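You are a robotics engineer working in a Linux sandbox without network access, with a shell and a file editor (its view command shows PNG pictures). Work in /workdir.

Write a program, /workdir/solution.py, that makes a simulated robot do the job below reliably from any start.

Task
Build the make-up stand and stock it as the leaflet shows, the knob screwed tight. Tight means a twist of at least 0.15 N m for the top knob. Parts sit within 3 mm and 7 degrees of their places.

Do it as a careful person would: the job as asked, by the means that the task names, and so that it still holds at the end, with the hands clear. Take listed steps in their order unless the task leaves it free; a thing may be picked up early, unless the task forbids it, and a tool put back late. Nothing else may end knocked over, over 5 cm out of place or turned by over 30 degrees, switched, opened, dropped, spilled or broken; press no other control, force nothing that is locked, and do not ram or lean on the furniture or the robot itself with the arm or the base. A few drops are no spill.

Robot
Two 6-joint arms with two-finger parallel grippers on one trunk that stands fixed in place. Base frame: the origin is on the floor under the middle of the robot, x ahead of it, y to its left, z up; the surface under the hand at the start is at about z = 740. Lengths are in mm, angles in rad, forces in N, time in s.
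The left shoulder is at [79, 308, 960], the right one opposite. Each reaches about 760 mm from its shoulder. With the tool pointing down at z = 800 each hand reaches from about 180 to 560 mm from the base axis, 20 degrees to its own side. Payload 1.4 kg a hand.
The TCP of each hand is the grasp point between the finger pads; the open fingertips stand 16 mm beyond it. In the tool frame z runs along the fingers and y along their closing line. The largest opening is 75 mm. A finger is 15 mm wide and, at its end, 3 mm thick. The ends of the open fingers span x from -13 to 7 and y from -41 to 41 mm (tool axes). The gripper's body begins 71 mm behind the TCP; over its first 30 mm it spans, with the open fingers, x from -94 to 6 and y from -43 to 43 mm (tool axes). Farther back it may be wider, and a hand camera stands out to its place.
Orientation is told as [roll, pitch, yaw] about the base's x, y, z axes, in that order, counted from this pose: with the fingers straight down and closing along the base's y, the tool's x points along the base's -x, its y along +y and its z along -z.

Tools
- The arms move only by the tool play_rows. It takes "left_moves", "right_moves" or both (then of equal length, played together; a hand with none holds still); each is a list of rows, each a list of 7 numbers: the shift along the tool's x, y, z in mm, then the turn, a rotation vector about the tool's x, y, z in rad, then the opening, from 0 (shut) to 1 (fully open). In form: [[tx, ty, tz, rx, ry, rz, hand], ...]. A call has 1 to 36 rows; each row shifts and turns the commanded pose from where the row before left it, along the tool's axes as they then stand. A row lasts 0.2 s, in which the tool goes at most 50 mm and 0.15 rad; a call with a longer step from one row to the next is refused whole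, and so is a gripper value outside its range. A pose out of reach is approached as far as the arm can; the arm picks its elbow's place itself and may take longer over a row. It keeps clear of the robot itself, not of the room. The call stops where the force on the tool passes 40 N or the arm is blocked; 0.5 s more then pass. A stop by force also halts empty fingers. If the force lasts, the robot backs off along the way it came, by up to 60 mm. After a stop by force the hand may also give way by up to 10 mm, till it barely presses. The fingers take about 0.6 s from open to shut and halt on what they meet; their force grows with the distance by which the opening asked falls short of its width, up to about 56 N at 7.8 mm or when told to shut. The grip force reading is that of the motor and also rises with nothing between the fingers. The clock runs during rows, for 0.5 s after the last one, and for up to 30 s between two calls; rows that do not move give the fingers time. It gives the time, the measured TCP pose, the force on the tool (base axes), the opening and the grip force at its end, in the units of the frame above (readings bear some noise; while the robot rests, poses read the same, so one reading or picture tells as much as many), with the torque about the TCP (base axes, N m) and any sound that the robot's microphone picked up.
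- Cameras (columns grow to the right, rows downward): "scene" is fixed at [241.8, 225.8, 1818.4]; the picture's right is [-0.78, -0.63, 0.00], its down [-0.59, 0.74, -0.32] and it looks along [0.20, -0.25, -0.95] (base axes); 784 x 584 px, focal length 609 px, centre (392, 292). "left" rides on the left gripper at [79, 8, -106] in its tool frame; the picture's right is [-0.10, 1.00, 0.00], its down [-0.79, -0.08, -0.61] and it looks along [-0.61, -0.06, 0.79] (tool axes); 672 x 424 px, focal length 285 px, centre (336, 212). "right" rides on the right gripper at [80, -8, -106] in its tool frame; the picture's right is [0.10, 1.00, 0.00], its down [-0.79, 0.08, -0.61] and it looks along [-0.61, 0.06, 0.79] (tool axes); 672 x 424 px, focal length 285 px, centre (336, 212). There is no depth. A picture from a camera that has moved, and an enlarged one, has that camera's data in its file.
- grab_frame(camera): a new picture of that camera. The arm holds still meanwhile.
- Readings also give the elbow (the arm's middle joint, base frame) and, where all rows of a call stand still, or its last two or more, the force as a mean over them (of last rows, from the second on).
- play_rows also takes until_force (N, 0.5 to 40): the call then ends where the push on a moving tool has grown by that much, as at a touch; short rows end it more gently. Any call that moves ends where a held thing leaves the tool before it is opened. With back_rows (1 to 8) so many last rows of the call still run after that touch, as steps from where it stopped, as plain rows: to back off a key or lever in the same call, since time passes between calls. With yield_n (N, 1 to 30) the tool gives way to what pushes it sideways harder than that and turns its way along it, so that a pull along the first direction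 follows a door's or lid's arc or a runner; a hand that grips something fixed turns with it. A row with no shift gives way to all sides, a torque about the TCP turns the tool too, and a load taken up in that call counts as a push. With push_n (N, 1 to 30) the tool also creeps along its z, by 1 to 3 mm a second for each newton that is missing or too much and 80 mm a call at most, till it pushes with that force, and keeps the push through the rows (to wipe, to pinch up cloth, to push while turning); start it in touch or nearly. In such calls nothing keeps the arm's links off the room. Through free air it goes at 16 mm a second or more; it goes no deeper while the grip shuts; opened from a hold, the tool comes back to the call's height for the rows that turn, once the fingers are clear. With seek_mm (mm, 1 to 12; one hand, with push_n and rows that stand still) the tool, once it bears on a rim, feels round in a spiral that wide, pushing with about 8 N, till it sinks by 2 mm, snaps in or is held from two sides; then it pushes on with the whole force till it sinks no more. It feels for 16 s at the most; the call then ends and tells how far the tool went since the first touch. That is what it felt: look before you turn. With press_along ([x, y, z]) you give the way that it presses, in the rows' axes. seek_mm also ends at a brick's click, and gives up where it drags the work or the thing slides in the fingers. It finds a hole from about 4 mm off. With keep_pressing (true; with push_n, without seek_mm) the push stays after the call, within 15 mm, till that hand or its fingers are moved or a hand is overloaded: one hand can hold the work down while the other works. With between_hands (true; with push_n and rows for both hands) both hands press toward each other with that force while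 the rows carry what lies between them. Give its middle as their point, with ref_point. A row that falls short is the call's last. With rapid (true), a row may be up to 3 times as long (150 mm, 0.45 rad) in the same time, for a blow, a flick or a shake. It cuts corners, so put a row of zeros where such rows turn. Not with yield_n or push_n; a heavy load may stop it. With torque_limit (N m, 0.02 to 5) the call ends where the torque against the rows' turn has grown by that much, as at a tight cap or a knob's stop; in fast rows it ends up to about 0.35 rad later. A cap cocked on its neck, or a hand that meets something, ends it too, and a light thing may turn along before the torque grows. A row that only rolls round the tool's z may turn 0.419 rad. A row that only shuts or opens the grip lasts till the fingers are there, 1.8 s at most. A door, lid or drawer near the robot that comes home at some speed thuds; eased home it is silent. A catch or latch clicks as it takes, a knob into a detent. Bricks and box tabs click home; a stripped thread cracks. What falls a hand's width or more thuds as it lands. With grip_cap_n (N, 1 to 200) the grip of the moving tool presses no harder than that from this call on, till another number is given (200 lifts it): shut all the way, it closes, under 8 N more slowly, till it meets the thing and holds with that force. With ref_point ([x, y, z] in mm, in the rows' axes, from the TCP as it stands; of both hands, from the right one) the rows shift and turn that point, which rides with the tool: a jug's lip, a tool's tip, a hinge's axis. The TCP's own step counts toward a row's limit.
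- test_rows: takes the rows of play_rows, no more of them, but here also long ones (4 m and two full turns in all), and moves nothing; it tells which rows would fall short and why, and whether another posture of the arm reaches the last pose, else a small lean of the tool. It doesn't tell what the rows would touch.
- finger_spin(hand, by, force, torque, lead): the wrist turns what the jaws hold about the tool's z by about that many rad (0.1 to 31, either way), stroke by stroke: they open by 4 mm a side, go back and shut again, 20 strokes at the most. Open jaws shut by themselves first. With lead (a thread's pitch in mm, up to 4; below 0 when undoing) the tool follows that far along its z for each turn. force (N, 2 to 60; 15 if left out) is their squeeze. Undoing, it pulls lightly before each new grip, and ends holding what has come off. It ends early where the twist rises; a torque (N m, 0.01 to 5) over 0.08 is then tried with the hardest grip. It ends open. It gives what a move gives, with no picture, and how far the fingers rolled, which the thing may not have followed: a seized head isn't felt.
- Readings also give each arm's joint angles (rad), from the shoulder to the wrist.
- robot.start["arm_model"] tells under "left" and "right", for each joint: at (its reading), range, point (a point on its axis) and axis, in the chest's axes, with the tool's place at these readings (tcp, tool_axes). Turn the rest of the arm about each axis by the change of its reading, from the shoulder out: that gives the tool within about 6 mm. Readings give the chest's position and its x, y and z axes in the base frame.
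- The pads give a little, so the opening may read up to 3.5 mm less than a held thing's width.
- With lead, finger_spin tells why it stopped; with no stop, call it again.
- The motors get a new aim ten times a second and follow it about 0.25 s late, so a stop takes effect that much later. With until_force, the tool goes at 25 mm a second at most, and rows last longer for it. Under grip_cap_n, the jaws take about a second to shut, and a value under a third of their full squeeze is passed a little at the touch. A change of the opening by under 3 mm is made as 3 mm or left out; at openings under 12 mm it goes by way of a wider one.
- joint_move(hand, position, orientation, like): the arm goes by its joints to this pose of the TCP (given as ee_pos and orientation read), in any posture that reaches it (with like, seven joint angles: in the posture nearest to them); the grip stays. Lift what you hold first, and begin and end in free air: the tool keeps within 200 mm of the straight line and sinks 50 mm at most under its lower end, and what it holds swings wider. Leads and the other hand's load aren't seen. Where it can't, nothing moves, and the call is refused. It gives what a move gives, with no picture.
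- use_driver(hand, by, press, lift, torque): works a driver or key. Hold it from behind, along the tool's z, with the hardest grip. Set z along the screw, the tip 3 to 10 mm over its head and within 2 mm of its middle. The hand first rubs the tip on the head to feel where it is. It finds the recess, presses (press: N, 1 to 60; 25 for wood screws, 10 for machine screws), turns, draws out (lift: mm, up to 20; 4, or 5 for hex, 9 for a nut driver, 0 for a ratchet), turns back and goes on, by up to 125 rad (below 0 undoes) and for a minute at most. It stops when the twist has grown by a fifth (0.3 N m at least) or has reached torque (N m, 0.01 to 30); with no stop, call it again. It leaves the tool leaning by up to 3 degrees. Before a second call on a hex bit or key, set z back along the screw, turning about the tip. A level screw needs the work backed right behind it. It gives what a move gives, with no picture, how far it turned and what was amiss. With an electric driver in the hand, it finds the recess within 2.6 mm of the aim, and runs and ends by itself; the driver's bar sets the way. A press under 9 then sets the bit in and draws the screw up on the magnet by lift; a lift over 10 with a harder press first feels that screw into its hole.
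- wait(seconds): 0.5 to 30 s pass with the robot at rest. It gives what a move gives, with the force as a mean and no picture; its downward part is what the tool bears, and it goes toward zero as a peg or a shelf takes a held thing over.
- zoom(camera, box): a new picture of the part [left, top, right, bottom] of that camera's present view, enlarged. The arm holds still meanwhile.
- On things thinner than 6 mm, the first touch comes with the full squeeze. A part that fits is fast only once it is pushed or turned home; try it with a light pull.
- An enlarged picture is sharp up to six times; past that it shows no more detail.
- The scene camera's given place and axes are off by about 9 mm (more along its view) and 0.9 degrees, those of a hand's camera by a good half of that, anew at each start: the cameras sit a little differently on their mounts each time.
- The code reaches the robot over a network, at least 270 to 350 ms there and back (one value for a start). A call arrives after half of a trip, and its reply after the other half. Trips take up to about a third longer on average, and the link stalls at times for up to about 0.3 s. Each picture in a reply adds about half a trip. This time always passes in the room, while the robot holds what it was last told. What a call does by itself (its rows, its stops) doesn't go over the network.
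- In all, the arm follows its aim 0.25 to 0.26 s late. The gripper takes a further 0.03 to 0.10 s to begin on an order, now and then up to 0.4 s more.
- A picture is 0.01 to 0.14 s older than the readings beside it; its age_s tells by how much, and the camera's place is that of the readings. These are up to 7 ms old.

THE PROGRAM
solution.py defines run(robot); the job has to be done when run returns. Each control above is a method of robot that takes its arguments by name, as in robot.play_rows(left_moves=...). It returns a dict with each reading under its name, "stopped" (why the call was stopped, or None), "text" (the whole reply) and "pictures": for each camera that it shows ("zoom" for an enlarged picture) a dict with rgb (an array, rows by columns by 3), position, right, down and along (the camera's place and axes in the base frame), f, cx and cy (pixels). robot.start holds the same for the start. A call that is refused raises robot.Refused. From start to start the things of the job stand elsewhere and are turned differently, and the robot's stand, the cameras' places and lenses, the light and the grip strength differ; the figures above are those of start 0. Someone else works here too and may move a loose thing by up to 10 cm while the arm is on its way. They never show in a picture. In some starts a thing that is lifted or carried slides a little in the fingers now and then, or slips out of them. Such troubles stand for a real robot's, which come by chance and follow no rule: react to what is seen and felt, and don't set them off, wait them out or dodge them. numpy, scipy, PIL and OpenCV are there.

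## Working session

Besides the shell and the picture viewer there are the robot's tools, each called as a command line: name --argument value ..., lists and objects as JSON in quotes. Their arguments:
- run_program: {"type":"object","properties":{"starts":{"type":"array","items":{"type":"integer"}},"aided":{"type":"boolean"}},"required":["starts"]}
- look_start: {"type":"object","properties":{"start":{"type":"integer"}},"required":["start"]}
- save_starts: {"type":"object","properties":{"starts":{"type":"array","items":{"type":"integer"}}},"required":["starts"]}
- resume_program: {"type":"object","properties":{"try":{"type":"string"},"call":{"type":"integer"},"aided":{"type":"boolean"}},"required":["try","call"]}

Start 0 reads:
time_s: 0.0
left_ee_pos: [292.1, 413.3, 962.3]
left_orientation: [0.005, 0.012, 0.011]
left_ft_force: [-0.1, -0.4, 0.3]
left_ft_torque: [0.03, -0.02, 0.03]
left_finger_gap: 74.9
left_finger_force: 0.0
left_joint angles: [-0.386, 0.112, 0.0, 1.778, 1.26, 1.58, -0.375]
left_elbow: [106.0, 319.1, 1221.9]
right_ee_pos: [303.9, -253.0, 963.4]
right_orientation: [0.007, -0.005, 0.007]
right_ft_force: [-0.4, -1.0, -0.1]
right_ft_torque: [-0.01, -0.02, -0.04]
right_finger_gap: 74.9
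right_finger_force: 0.0
right_joint angles: [0.159, 0.07, 0.0, 1.817, 1.246, 1.564, 0.152]
right_elbow: [98.2, -294.0, 1223.1]
chest position: [-0.2, 0.1, 959.9]
chest axes: [[1.0, -0.0002, 0.0], [0.0002, 1.0, 0.0], [0.0, 0.0, 1.0]]
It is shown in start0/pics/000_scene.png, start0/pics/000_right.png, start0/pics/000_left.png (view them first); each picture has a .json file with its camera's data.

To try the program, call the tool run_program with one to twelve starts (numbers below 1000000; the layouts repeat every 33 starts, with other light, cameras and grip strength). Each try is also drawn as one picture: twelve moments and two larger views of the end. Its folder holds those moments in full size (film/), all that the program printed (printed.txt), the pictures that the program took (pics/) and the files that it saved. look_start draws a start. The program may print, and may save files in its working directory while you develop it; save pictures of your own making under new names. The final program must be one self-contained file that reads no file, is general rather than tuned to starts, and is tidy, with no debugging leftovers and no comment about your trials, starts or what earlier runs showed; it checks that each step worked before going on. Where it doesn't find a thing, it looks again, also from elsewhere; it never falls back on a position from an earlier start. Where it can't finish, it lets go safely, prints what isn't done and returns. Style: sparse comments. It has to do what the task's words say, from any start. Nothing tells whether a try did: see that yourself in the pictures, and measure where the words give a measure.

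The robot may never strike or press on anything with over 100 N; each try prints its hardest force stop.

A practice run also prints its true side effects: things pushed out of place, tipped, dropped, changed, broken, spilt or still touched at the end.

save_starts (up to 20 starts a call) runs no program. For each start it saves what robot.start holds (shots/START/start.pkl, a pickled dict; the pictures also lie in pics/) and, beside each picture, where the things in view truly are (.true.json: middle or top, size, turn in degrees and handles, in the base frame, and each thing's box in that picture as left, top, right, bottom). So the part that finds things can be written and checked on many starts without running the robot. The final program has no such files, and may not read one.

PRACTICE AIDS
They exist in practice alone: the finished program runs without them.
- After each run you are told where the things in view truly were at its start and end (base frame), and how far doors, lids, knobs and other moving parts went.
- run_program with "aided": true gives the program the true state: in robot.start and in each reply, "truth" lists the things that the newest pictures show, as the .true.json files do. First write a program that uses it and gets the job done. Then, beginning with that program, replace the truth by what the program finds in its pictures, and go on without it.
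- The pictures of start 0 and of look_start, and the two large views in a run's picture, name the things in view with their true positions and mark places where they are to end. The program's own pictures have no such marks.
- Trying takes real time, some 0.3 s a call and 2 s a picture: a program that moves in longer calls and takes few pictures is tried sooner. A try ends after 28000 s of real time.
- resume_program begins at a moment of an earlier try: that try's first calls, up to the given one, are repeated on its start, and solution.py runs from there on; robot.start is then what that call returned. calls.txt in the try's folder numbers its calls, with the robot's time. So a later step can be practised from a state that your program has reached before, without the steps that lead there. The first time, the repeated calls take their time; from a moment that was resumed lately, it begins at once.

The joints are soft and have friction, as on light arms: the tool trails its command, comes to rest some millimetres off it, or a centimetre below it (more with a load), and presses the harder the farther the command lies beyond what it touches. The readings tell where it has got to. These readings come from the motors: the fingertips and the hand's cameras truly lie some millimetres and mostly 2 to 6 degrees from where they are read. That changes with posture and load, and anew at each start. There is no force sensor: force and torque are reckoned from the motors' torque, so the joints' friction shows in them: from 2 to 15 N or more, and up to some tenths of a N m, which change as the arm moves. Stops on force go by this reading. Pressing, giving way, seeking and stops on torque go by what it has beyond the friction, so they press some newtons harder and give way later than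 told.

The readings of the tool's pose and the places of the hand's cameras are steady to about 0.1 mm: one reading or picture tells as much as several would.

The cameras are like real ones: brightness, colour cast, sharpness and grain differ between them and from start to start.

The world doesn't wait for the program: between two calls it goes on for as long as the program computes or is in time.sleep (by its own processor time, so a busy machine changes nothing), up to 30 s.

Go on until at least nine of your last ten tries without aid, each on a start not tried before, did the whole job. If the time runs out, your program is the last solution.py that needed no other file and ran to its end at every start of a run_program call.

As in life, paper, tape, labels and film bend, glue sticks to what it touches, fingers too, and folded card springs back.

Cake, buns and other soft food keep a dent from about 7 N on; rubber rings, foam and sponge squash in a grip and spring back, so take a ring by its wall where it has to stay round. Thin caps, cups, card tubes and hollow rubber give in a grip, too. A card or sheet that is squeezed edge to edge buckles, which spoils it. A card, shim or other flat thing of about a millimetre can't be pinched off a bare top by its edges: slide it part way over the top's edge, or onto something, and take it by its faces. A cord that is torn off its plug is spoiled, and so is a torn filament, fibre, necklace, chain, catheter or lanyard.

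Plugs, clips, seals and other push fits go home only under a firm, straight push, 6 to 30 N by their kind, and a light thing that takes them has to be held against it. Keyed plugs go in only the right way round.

```bash
cd /workdir; ls -laR . | head -50; cat start0/pics/*.json; nproc; free -g; python3 -V; pip list 2>/dev/null
```

```text
.:
total 16
drwxr-xr-x  4 agent agent 4096 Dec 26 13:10 .
drwxr-xr-x 22 root  root  4096 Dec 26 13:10 ..
drwxr-xr-x  2 agent agent 4096 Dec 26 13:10 pics
drwxr-xr-x  3 agent agent 4096 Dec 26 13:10 start0

./pics:
total 8
drwxr-xr-x 2 agent agent 4096 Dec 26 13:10 .
drwxr-xr-x 4 agent agent 4096 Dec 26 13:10 ..

./start0:
total 12
drwxr-xr-x 3 agent agent 4096 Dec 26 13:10 .
drwxr-xr-x 4 agent agent 4096 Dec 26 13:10 ..
drwxr-xr-x 2 agent agent 4096 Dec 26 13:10 pics

./start0/pics:
total 1424
drwxr-xr-x 2 agent agent   4096 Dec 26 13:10 .
drwxr-xr-x 3 agent agent   4096 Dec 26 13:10 ..
-rw-r--r-- 1 agent agent    197 Jan  1  1970 000_left.json
-rw-r--r-- 1 agent agent 362662 Jan  1  1970 000_left.png
-rw-r--r-- 1 agent agent    197 Jan  1  1970 000_right.json
-rw-r--r-- 1 agent agent 316177 Jan  1  1970 000_right.png
-rw-r--r-- 1 agent agent    195 Jan  1  1970 000_scene.json
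-rw-r--r-- 1 agent agent 751640 Jan  1  1970 000_scene.png
{"position": [213.4, 419.6, 1068.6], "right": [0.0865, 0.9963, 0.0046], "down": [0.7948, -0.0717, 0.6026], "along": [0.6006, -0.0484, -0.7981], "f": 284.6, "cx": 336.0, "cy": 212.0, "age_s": 0.044}{"position": [223.9, -261.8, 1069.1], "right": [-0.1045, 0.9945, 0.0075], "down": [0.7824, 0.0776, 0.6179], "along": [0.6139, 0.0704, -0.7862], "f": 284.6, "cx": 336.0, "cy": 212.0, "age_s": 0.045}{"position": [241.8, 225.8, 1818.4], "right": [-0.7796, -0.6262, 0.0], "down": [-0.5935, 0.7389, -0.319], "along": [0.1998, -0.2487, -0.9478], "f": 608.9, "cx": 392.0, "cy": 292.0, "age_s": 0.05}2
               total        used        free      shared  buff/cache   available
Mem:               3           0           3           0           0           3
Swap:              0           0           0
Python 3.13.15
```

View /workdir/start0/pics/000_scene.png

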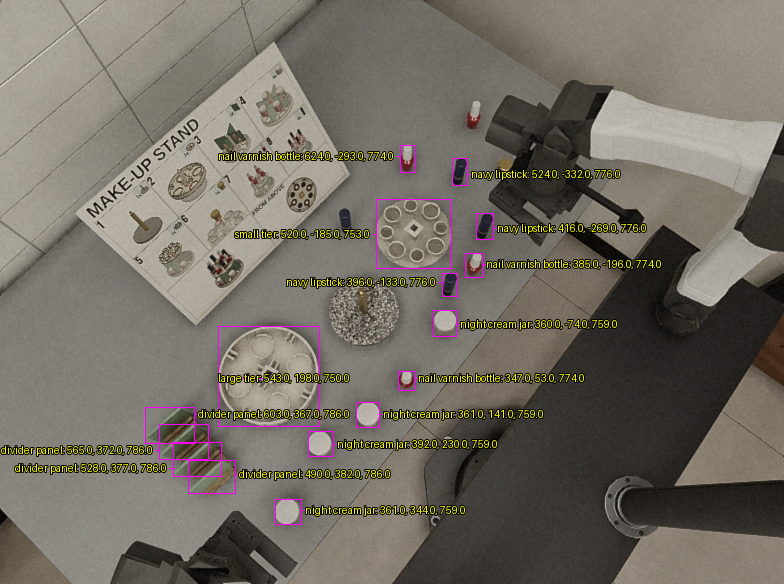

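View /workdir/start0/pics/000_right.png

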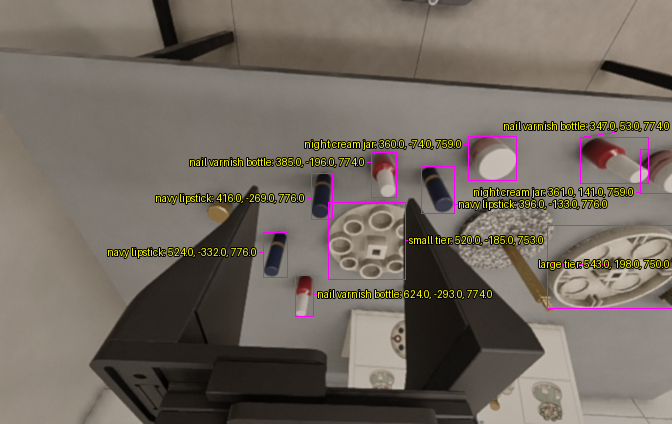

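View /workdir/start0/pics/000_left.png

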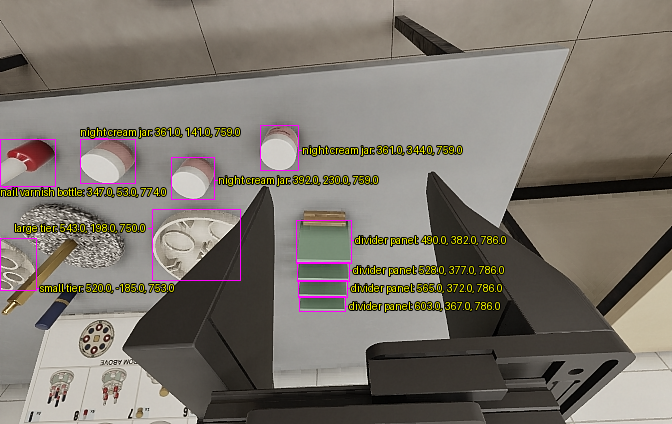

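save_starts --starts '[0,1,2,3,4,5,6,7,8,9,10,11,12,13,14,15,16,17,18,19]'

```text
shots/0: start.pkl, pics/000_scene.true.json, pics/000_right.true.json, pics/000_left.true.json
shots/1: start.pkl, pics/000_scene.true.json, pics/000_right.true.json, pics/000_left.true.json
shots/2: start.pkl, pics/000_scene.true.json, pics/000_right.true.json, pics/000_left.true.json
shots/3: start.pkl, pics/000_scene.true.json, pics/000_right.true.json, pics/000_left.true.json
shots/4: start.pkl, pics/000_scene.true.json, pics/000_right.true.json, pics/000_left.true.json
shots/5: start.pkl, pics/000_scene.true.json, pics/000_right.true.json, pics/000_left.true.json
shots/6: start.pkl, pics/000_scene.true.json, pics/000_right.true.json, pics/000_left.true.json
shots/7: start.pkl, pics/000_scene.true.json, pics/000_right.true.json, pics/000_left.true.json
shots/8: start.pkl, pics/000_scene.true.json, pics/000_right.true.json, pics/000_left.true.json
shots/9: start.pkl, pics/000_scene.true.json, pics/000_right.true.json, pics/000_left.true.json
shots/10: start.pkl, pics/000_scene.true.json, pics/000_right.true.json, pics/000_left.true.json
shots/11: start.pkl, pics/000_scene.true.json, pics/000_right.true.json, pics/000_left.true.json
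shots/12: start.pkl, pics/000_scene.true.json, pics/000_right.true.json, pics/000_left.true.json
shots/13: start.pkl, pics/000_scene.true.json, pics/000_right.true.json, pics/000_left.true.json
shots/14: start.pkl, pics/000_scene.true.json, pics/000_right.true.json, pics/000_left.true.json
shots/15: start.pkl, pics/000_scene.true.json, pics/000_right.true.json, pics/000_left.true.json
shots/16: start.pkl, pics/000_scene.true.json, pics/000_right.true.json, pics/000_left.true.json
shots/17: start.pkl, pics/000_scene.true.json, pics/000_right.true.json, pics/000_left.true.json
shots/18: start.pkl, pics/000_scene.true.json, pics/000_right.true.json, pics/000_left.true.json
shots/19: start.pkl, pics/000_scene.true.json, pics/000_right.true.json, pics/000_left.true.json
```

```bash
cd /workdir; cat > solution.py <<'EOF'
import pickle
def run(robot):
    print({k:(v if k not in('pictures',) else list(v)) for k,v in robot.start.items()})
    for box in ([70,30,360,330],[80,140,220,260],[160,80,300,200],[130,210,260,330],[220,100,350,230],[200,40,330,150],[210,315,330,435],[365,185,465,275],[320,270,410,355],[135,395,245,500]):
        r=robot.zoom(camera='scene',box=box)
        print(r['text'])
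        print({k:(v.shape if k=='rgb' else v) for k,v in r['pictures']['zoom'].items()})
EOF
```

```text
(no output)
```

run_program --starts '[0]' --aided true

```text
start 0: the program ran to its end; ended at 5 s after 10 calls; force stops 0; side effects: none; picture: runs/002_start0/film.png
truly, at the start (base frame, mm): large tier middle [543.0, 198.0, 750.0], turned 12.0 degrees; small tier middle [520.0, -185.0, 753.0], turned -90.0 degrees; divider panel middle [490.0, 382.0, 786.0], turned -97.0 degrees; night cream jar middle [361.0, 344.0, 759.0], turned -86.0 degrees; nail varnish bottle middle [347.0, 53.0, 774.0], turned 119.0 degrees; navy lipstick middle [416.0, -269.0, 776.0], turned -115.0 degrees; divider panel middle [528.0, 377.0, 786.0], turned -97.0 degrees; night cream jar middle [360.0, -74.0, 759.0], turned 33.0 degrees; nail varnish bottle middle [385.0, -196.0, 774.0], turned 22.0 degrees; navy lipstick middle [524.0, -332.0, 776.0], turned -1.0 degrees; divider panel middle [565.0, 372.0, 786.0], turned -97.0 degrees; night cream jar middle [361.0, 141.0, 759.0], turned -1.0 degrees; nail varnish bottle middle [624.0, -293.0, 774.0], turned 109.0 degrees; navy lipstick middle [396.0, -133.0, 776.0], turned -31.0 degrees; divider panel middle [603.0, 367.0, 786.0], turned -97.0 degrees; night cream jar middle [392.0, 230.0, 759.0], turned 29.0 degrees
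truly, at the end (base frame, mm): large tier middle [543.0, 198.0, 750.0], turned 12.0 degrees; small tier middle [520.0, -185.0, 753.0], turned -90.0 degrees; divider panel middle [490.0, 382.0, 786.0], turned -97.0 degrees; night cream jar middle [361.0, 344.0, 759.0], turned -86.0 degrees; nail varnish bottle middle [347.0, 53.0, 774.0], turned 119.0 degrees; navy lipstick middle [416.0, -269.0, 776.0], turned -115.0 degrees; divider panel middle [528.0, 377.0, 786.0], turned -97.0 degrees; night cream jar middle [360.0, -74.0, 759.0], turned 33.0 degrees; nail varnish bottle middle [385.0, -196.0, 774.0], turned 22.0 degrees; navy lipstick middle [524.0, -332.0, 776.0], turned -1.0 degrees; divider panel middle [565.0, 372.0, 786.0], turned -97.0 degrees; night cream jar middle [361.0, 141.0, 759.0], turned -1.0 degrees; nail varnish bottle middle [624.0, -293.0, 774.0], turned 109.0 degrees; navy lipstick middle [396.0, -133.0, 776.0], turned -31.0 degrees; divider panel middle [603.0, 367.0, 786.0], turned -97.0 degrees; night cream jar middle [392.0, 230.0, 759.0], turned 29.0 degrees
3.6, 'cx': 1569.7, 'cy': 739.7, 'age_s': 0.044, 'rgb': (584, 784, 3)}
4.87 times; it has an f, cx and cy of its own
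{'position': array([ 241.8,  225.8, 1818.4]), 'right': array([-0.7796, -0.6262,  0.    ]), 'down': array([-0.5935,  0.7389, -0.319 ]), 'along': array([ 0.1998, -0.2487, -0.9478]), 'f': 2963.6, 'cx': 1180.4, 'cy': 1031.7, 'age_s': 0.028, 'rgb': (584, 784, 3)}
4.87 times; it has an f, cx and cy of its own
{'position': array([ 241.8,  225.8, 1818.4]), 'right': array([-0.7796, -0.6262,  0.    ]), 'down': array([-0.5935,  0.7389, -0.319 ]), 'along': array([ 0.1998, -0.2487, -0.9478]), 'f': 2963.6, 'cx': 1350.7, 'cy': 399.1, 'age_s': 0.025, 'rgb': (584, 784, 3)}
4.49 times; it has an f, cx and cy of its own
{'position': array([ 241.8,  225.8, 1818.4]), 'right': array([-0.7796, -0.6262,  0.    ]), 'down': array([-0.5935,  0.7389, -0.319 ]), 'along': array([ 0.1998, -0.2487, -0.9478]), 'f': 2735.6, 'cx': 872.7, 'cy': 862.5, 'age_s': 0.042, 'rgb': (584, 784, 3)}
5.31 times; it has an f, cx and cy of its own
{'position': array([ 241.8,  225.8, 1818.4]), 'right': array([-0.7796, -0.6262,  0.    ]), 'down': array([-0.5935,  0.7389, -0.319 ]), 'along': array([ 0.1998, -0.2487, -0.9478]), 'f': 3233.0, 'cx': 1066.3, 'cy': 1337.9, 'age_s': 0.049, 'rgb': (584, 784, 3)}
4.87 times; it has an f, cx and cy of its own
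{'position': array([ 241.8,  225.8, 1818.4]), 'right': array([-0.7796, -0.6262,  0.    ]), 'down': array([-0.5935,  0.7389, -0.319 ]), 'along': array([ 0.1998, -0.2487, -0.9478]), 'f': 2963.6, 'cx': 985.7, 'cy': -111.9, 'age_s': 0.05, 'rgb': (584, 784, 3)}
6.49 times; it has an f, cx and cy of its own
{'position': array([ 241.8,  225.8, 1818.4]), 'right': array([-0.7796, -0.6262,  0.    ]), 'down': array([-0.5935,  0.7389, -0.319 ]), 'along': array([ 0.1998, -0.2487, -0.9478]), 'f': 3951.4, 'cx': 242.8, 'cy': 694.3, 'age_s': 0.02, 'rgb': (584, 784, 3)}
6.87 times; it has an f, cx and cy of its own
{'position': array([ 241.8,  225.8, 1818.4]), 'right': array([-0.7796, -0.6262,  0.    ]), 'down': array([-0.5935,  0.7389, -0.319 ]), 'along': array([ 0.1998, -0.2487, -0.9478]), 'f': 4183.8, 'cx': 577.5, 'cy': 151.2, 'age_s': 0.034, 'rgb': (584, 784, 3)}
5.56 times; it has an f, cx and cy of its own
{'position': array([ 241.8,  225.8, 1818.4]), 'right': array([-0.7796, -0.6262,  0.    ]), 'down': array([-0.5935,  0.7389, -0.319 ]), 'along': array([ 0.1998, -0.2487, -0.9478]), 'f': 3386.9, 'cx': 1515.5, 'cy': -572.9, 'age_s': 0.038, 'rgb': (584, 784, 3)}
```

```bash
cd /workdir; ls -R runs | head -60; head -c 6000 runs/*/printed.txt; echo; cat shots/0/pics/000_scene.true.json
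```

```text
runs:
002_start0

runs/002_start0:
calls.txt
film
film.png
pics
printed.txt
solution.py

runs/002_start0/film:
00_0s.png
01_0s.png
02_0s.png
03_0s.png
04_0s.png
05_0s.png
06_5s.png
07_5s.png
08_5s.png
09_5s.png
10_5s.png
11_5s.png

runs/002_start0/pics:
000_left.json
000_left.png
000_right.json
000_right.png
000_scene.json
000_scene.png
001_zoom.json
001_zoom.png
002_zoom.json
002_zoom.png
003_zoom.json
003_zoom.png
004_zoom.json
004_zoom.png
005_zoom.json
005_zoom.png
006_zoom.json
006_zoom.png
007_zoom.json
007_zoom.png
008_zoom.json
008_zoom.png
009_zoom.json
009_zoom.png
010_zoom.json
010_zoom.png
{'stopped': None, 'text': 'time_s: 0.0\nleft_ee_pos: [292.1, 413.3, 962.3]\nleft_orientation: [0.005, 0.012, 0.011]\nleft_ft_force: [-0.1, -0.4, 0.3]\nleft_ft_torque: [0.03, -0.02, 0.03]\nleft_finger_gap: 74.9\nleft_finger_force: 0.0\nleft_joint angles: [-0.386, 0.112, 0.0, 1.778, 1.26, 1.58, -0.375]\nleft_elbow: [106.0, 319.1, 1221.9]\nright_ee_pos: [303.9, -253.0, 963.4]\nright_orientation: [0.007, -0.005, 0.007]\nright_ft_force: [-0.4, -1.0, -0.1]\nright_ft_torque: [-0.01, -0.02, -0.04]\nright_finger_gap: 74.9\nright_finger_force: 0.0\nright_joint angles: [0.159, 0.07, 0.0, 1.817, 1.246, 1.564, 0.152]\nright_elbow: [98.2, -294.0, 1223.1]\nchest position: [-0.2, 0.1, 959.9]\nchest axes: [[1.0, -0.0002, 0.0], [0.0002, 1.0, 0.0], [0.0, 0.0, 1.0]]', 'time_s': 0.0, 'left_ee_pos': [292.1, 413.3, 962.3], 'left_orientation': [0.005, 0.012, 0.011], 'left_ft_force': [-0.1, -0.4, 0.3], 'left_ft_torque': [0.03, -0.02, 0.03], 'left_finger_gap': 74.9, 'left_finger_force': 0.0, 'left_joint angles': [-0.386, 0.112, 0.0, 1.778, 1.26, 1.58, -0.375], 'left_elbow': [106.0, 319.1, 1221.9], 'right_ee_pos': [303.9, -253.0, 963.4], 'right_orientation': [0.007, -0.005, 0.007], 'right_ft_force':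 [-0.4, -1.0, -0.1], 'right_ft_torque': [-0.01, -0.02, -0.04], 'right_finger_gap': 74.9, 'right_finger_force': 0.0, 'right_joint angles': [0.159, 0.07, 0.0, 1.817, 1.246, 1.564, 0.152], 'right_elbow': [98.2, -294.0, 1223.1], 'chest position': [-0.2, 0.1, 959.9], 'chest axes': [[1.0, -0.0002, 0.0], [0.0002, 1.0, 0.0], [0.0, 0.0, 1.0]], 'truth': [{'name': 'large tier', 'centre': [543.0, 198.0, 750.0], 'size': [176.0, 176.0, 20.0], 'yaw': 12.0, 'tilt': 0, 'foot_top_z': [740.0, 760.0]}, {'name': 'small tier', 'centre': [520.0, -185.0, 753.0], 'size': [146.0, 146.0, 26.0], 'yaw': -90.0, 'tilt': 0, 'foot_top_z': [740.0, 766.0]}, {'name': 'divider panel', 'centre': [490.0, 382.0, 786.0], 'size': [69.0, 5.0, 76.0], 'yaw': -97.0, 'tilt': 0, 'foot_top_z': [748.0, 824.0]}, {'name': 'night cream jar', 'centre': [361.0, 344.0, 759.0], 'size': [39.0, 39.0, 38.0], 'yaw': -86.0, 'tilt': 0, 'foot_top_z': [740.0, 778.0]}, {'name': 'nail varnish bottle', 'centre': [347.0, 53.0, 774.0], 'size': [28.0, 28.0, 68.0], 'yaw': 119.0, 'tilt': 0, 'foot_top_z': [740.0, 808.0]}, {'name': 'navy lipstick', 'centre': [416.0, -269.0, 776.0], 'size': [21.0, 21.0, 72.0], 'yaw': -115.0, 'tilt': 0, 'foot_top_z': [740.0, 812.0]}, {'name': 'divider panel', 'centre': [528.0, 377.0, 786.0], 'size': [69.0, 5.0, 76.0], 'yaw': -97.0, 'tilt': 0, 'foot_top_z': [748.0, 824.0]}, {'name': 'night cream jar', 'centre': [360.0, -74.0, 759.0], 'size': [39.0, 39.0, 38.0], 'yaw': 33.0, 'tilt': 0, 'foot_top_z': [740.0, 778.0]}, {'name': 'nail varnish bottle', 'centre': [385.0, -196.0, 774.0], 'size': [28.0, 28.0, 68.0], 'yaw': 22.0, 'tilt': 0, 'foot_top_z': [740.0, 808.0]}, {'name': 'navy lipstick', 'centre': [524.0, -332.0, 776.0], 'size': [21.0, 21.0, 72.0], 'yaw': -1.0, 'tilt': 0, 'foot_top_z': [740.0, 812.0]}, {'name': 'divider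 panel', 'centre': [565.0, 372.0, 786.0], 'size': [69.0, 5.0, 76.0], 'yaw': -97.0, 'tilt': 0, 'foot_top_z': [748.0, 824.0]}, {'name': 'night cream jar', 'centre': [361.0, 141.0, 759.0], 'size': [39.0, 39.0, 38.0], 'yaw': -1.0, 'tilt': 0, 'foot_top_z': [740.0, 778.0]}, {'name': 'nail varnish bottle', 'centre': [624.0, -293.0, 774.0], 'size': [28.0, 28.0, 68.0], 'yaw': 109.0, 'tilt': 0, 'foot_top_z': [740.0, 808.0]}, {'name': 'navy lipstick', 'centre': [396.0, -133.0, 776.0], 'size': [21.0, 21.0, 72.0], 'yaw': -31.0, 'tilt': 0, 'foot_top_z': [740.0, 812.0]}, {'name': 'divider panel', 'centre': [603.0, 367.0, 786.0], 'size': [69.0, 5.0, 76.0], 'yaw': -97.0, 'tilt': 0, 'foot_top_z': [748.0, 824.0]}, {'name': 'night cream jar', 'centre': [392.0, 230.0, 759.0], 'size': [39.0, 39.0, 38.0], 'yaw': 29.0, 'tilt': 0, 'foot_top_z': [740.0, 778.0]}], 'pictures': ['scene', 'right', 'left'], 'arm_model': {'left': {'at': [-0.38624, 0.1124, 0.0, 1.77936, 1.2596, 1.57952, -0.3749], 'range': [[-2.58309, 3.01942], [-1.53589, 2.05949], [0.0, 0.0], [0.03491, 3.05433], [-1.53589, 1.53589], [0.03491, 3.10669], [-2.05949, 2.05949]], 'point': [[60.0, 300.0, -40.9], [78.5, 307.5, 0.0], [78.5, 307.5, 0.0], [106.0, 318.7, 262.3], [338.9, 413.4, 242.0], [374.8, 428.0, 167.6], [337.8, 413.3, 132.7]], 'axis': [[0.0, 0.0, -1.0], [-0.3768, 0.9263, 0.0], [0.0, 0.0, 0.0], [-0.3768, 0.9263, 0.0], [-0.3768, 0.9263, 0.0], [0.9263, 0.3767, -0.0098], [0.0124, -0.0045, 0.9999]], 'slides': [False, False, False, False, False, False, False], 'tcp': [292.1, 413.4, 2.2], 'tool_axes': [[-0.9999, -0.0114, 0.0123], [-0.0113, 0.9999, 0.0046], [-0.0124, 0.0045, -0.9999]]}, 'right': {'at': [0.1597, 0.07034, 0.0, 1.81759, 1.24686, 1.56451, 0.15237], 'range': [[-2.58309, 3.01942], [-1.53589, 2.05949], [0.0, 0.0], [0.03491, 3.05433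], [-1.53589, 1.53589], [0.03491, 3.10669], [-2.05949, 2.05949]], 'point': [[60.0, -300.0, -40.9], [79.7, -296.8, 0.0], [79.7, -296.8, 0.0], [98.0, -293.8, 263.3], [346.3, -253.9, 244.0], [385.8, -247.5, 170.2], [347.0, -253.6, 134.7]], 'axis': [[0.0, 0.0, 1.0], [-0.159, 0.9873, 0.0], [0.0, 0.0, 0.0], [-0.159, 0.9873, 0.0], [-0.159, 0.9873, 0.0], [-0.9873, -0.159, -0.0069], [0.0058, 0.0073, -1.0]], 'slides': [False, False, False, False, False, False, False], 'tcp': [303.8, -252.9, 3.4], 'tool_axes': [[-1.0, -0.0073, -0.0058], [-0.0073, 0.9999, 0.0073], [0.0058, 0.0073, -1.0]]}}}
1.95 times; it has an f, cx and cy of its own
{'position': array([ 241.8,  225.8, 1818.4]), 'right': array([-0.7796, -0.6262,  0.    ]), 'down': array([-0.5935,  0.7389, -0.319 ]), 'along': array([ 0.1998, -0.2487, -0.9478]), 'f': 1185.4, 'cx': 736.6, 'cy': 510.0, 'age_s': 0.04, 'rgb': (584, 784, 3)}
4.87 times; it has an f, cx and cy of its own
{'position': array([ 241.8,  225.8, 1818.4]), 'right': array([-0.7796, -0.6262,  0.    ]), 'down': array([-0.5935,  0.7389, -0.319 ]), 'along': array([ 0.1998, -0.2487, -0.9478]), 'f': 2963.6, 'cx': 1569.7, 'cy': 739.7, 'age_s': 0.044, 'rgb': (584, 784, 3)}
4.87
{"time_s": 0.0, "things": [{"name": "large tier", "centre": [543.0, 198.0, 750.0], "size": [176.0, 176.0, 20.0], "yaw": 12.0, "tilt": 0, "foot_top_z": [740.0, 760.0], "box": [218, 326, 319, 426]}, {"name": "small tier", "centre": [520.0, -185.0, 753.0], "size": [146.0, 146.0, 26.0], "yaw": -90.0, "tilt": 0, "foot_top_z": [740.0, 766.0], "box": [376, 199, 451, 268]}, {"name": "divider panel", "centre": [490.0, 382.0, 786.0], "size": [69.0, 5.0, 76.0], "yaw": -97.0, "tilt": 0, "foot_top_z": [748.0, 824.0], "box": [188, 460, 235, 493]}, {"name": "night cream jar", "centre": [361.0, 344.0, 759.0], "size":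 [39.0, 39.0, 38.0], "yaw": -86.0, "tilt": 0, "foot_top_z": [740.0, 778.0], "box": [275, 499, 301, 524]}, {"name": "nail varnish bottle", "centre": [347.0, 53.0, 774.0], "size": [28.0, 28.0, 68.0], "yaw": 119.0, "tilt": 0, "foot_top_z": [740.0, 808.0], "box": [398, 371, 414, 390]}, {"name": "navy lipstick", "centre": [416.0, -269.0, 776.0], "size": [21.0, 21.0, 72.0], "yaw": -115.0, "tilt": 0, "foot_top_z": [740.0, 812.0], "box": [476, 213, 493, 239]}, {"name": "divider panel", "centre": [528.0, 377.0, 786.0], "size": [69.0, 5.0, 76.0], "yaw": -97.0, "tilt": 0, "foot_top_z": [748.0, 824.0], "box": [173, 442, 221, 476]}, {"name": "night cream jar", "centre": [360.0, -74.0, 759.0], "size": [39.0, 39.0, 38.0], "yaw": 33.0, "tilt": 0, "foot_top_z": [740.0, 778.0], "box": [433, 310, 456, 336]}, {"name": "nail varnish bottle", "centre": [385.0, -196.0, 774.0], "size": [28.0, 28.0, 68.0], "yaw": 22.0, "tilt": 0, "foot_top_z": [740.0, 808.0], "box": [465, 253, 482, 277]}, {"name": "navy lipstick", "centre": [524.0, -332.0, 776.0], "size": [21.0, 21.0, 72.0], "yaw": -1.0, "tilt": 0, "foot_top_z": [740.0, 812.0], "box": [452, 158, 467, 185]}, {"name": "divider panel", "centre": [565.0, 372.0, 786.0], "size": [69.0, 5.0, 76.0], "yaw": -97.0, "tilt": 0, "foot_top_z": [748.0, 824.0], "box": [159, 424, 208, 459]}, {"name": "night cream jar", "centre": [361.0, 141.0, 759.0], "size": [39.0, 39.0, 38.0], "yaw": -1.0, "tilt": 0, "foot_top_z": [740.0, 778.0], "box": [356, 402, 379, 427]}, {"name": "nail varnish bottle", "centre": [624.0, -293.0, 774.0], "size": [28.0, 28.0, 68.0], "yaw": 109.0, "tilt": 0, "foot_top_z": [740.0, 808.0], "box": [400, 145, 414, 172]}, {"name": "navy lipstick", "centre": [396.0, -133.0, 776.0], "size": [21.0, 21.0, 72.0], "yaw": -31.0, "tilt": 0, "foot_top_z":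 [740.0, 812.0], "box": [442, 273, 457, 296]}, {"name": "divider panel", "centre": [603.0, 367.0, 786.0], "size": [69.0, 5.0, 76.0], "yaw": -97.0, "tilt": 0, "foot_top_z": [748.0, 824.0], "box": [145, 407, 194, 443]}, {"name": "night cream jar", "centre": [392.0, 230.0, 759.0], "size": [39.0, 39.0, 38.0], "yaw": 29.0, "tilt": 0, "foot_top_z": [740.0, 778.0], "box": [308, 431, 333, 456]}]}
```

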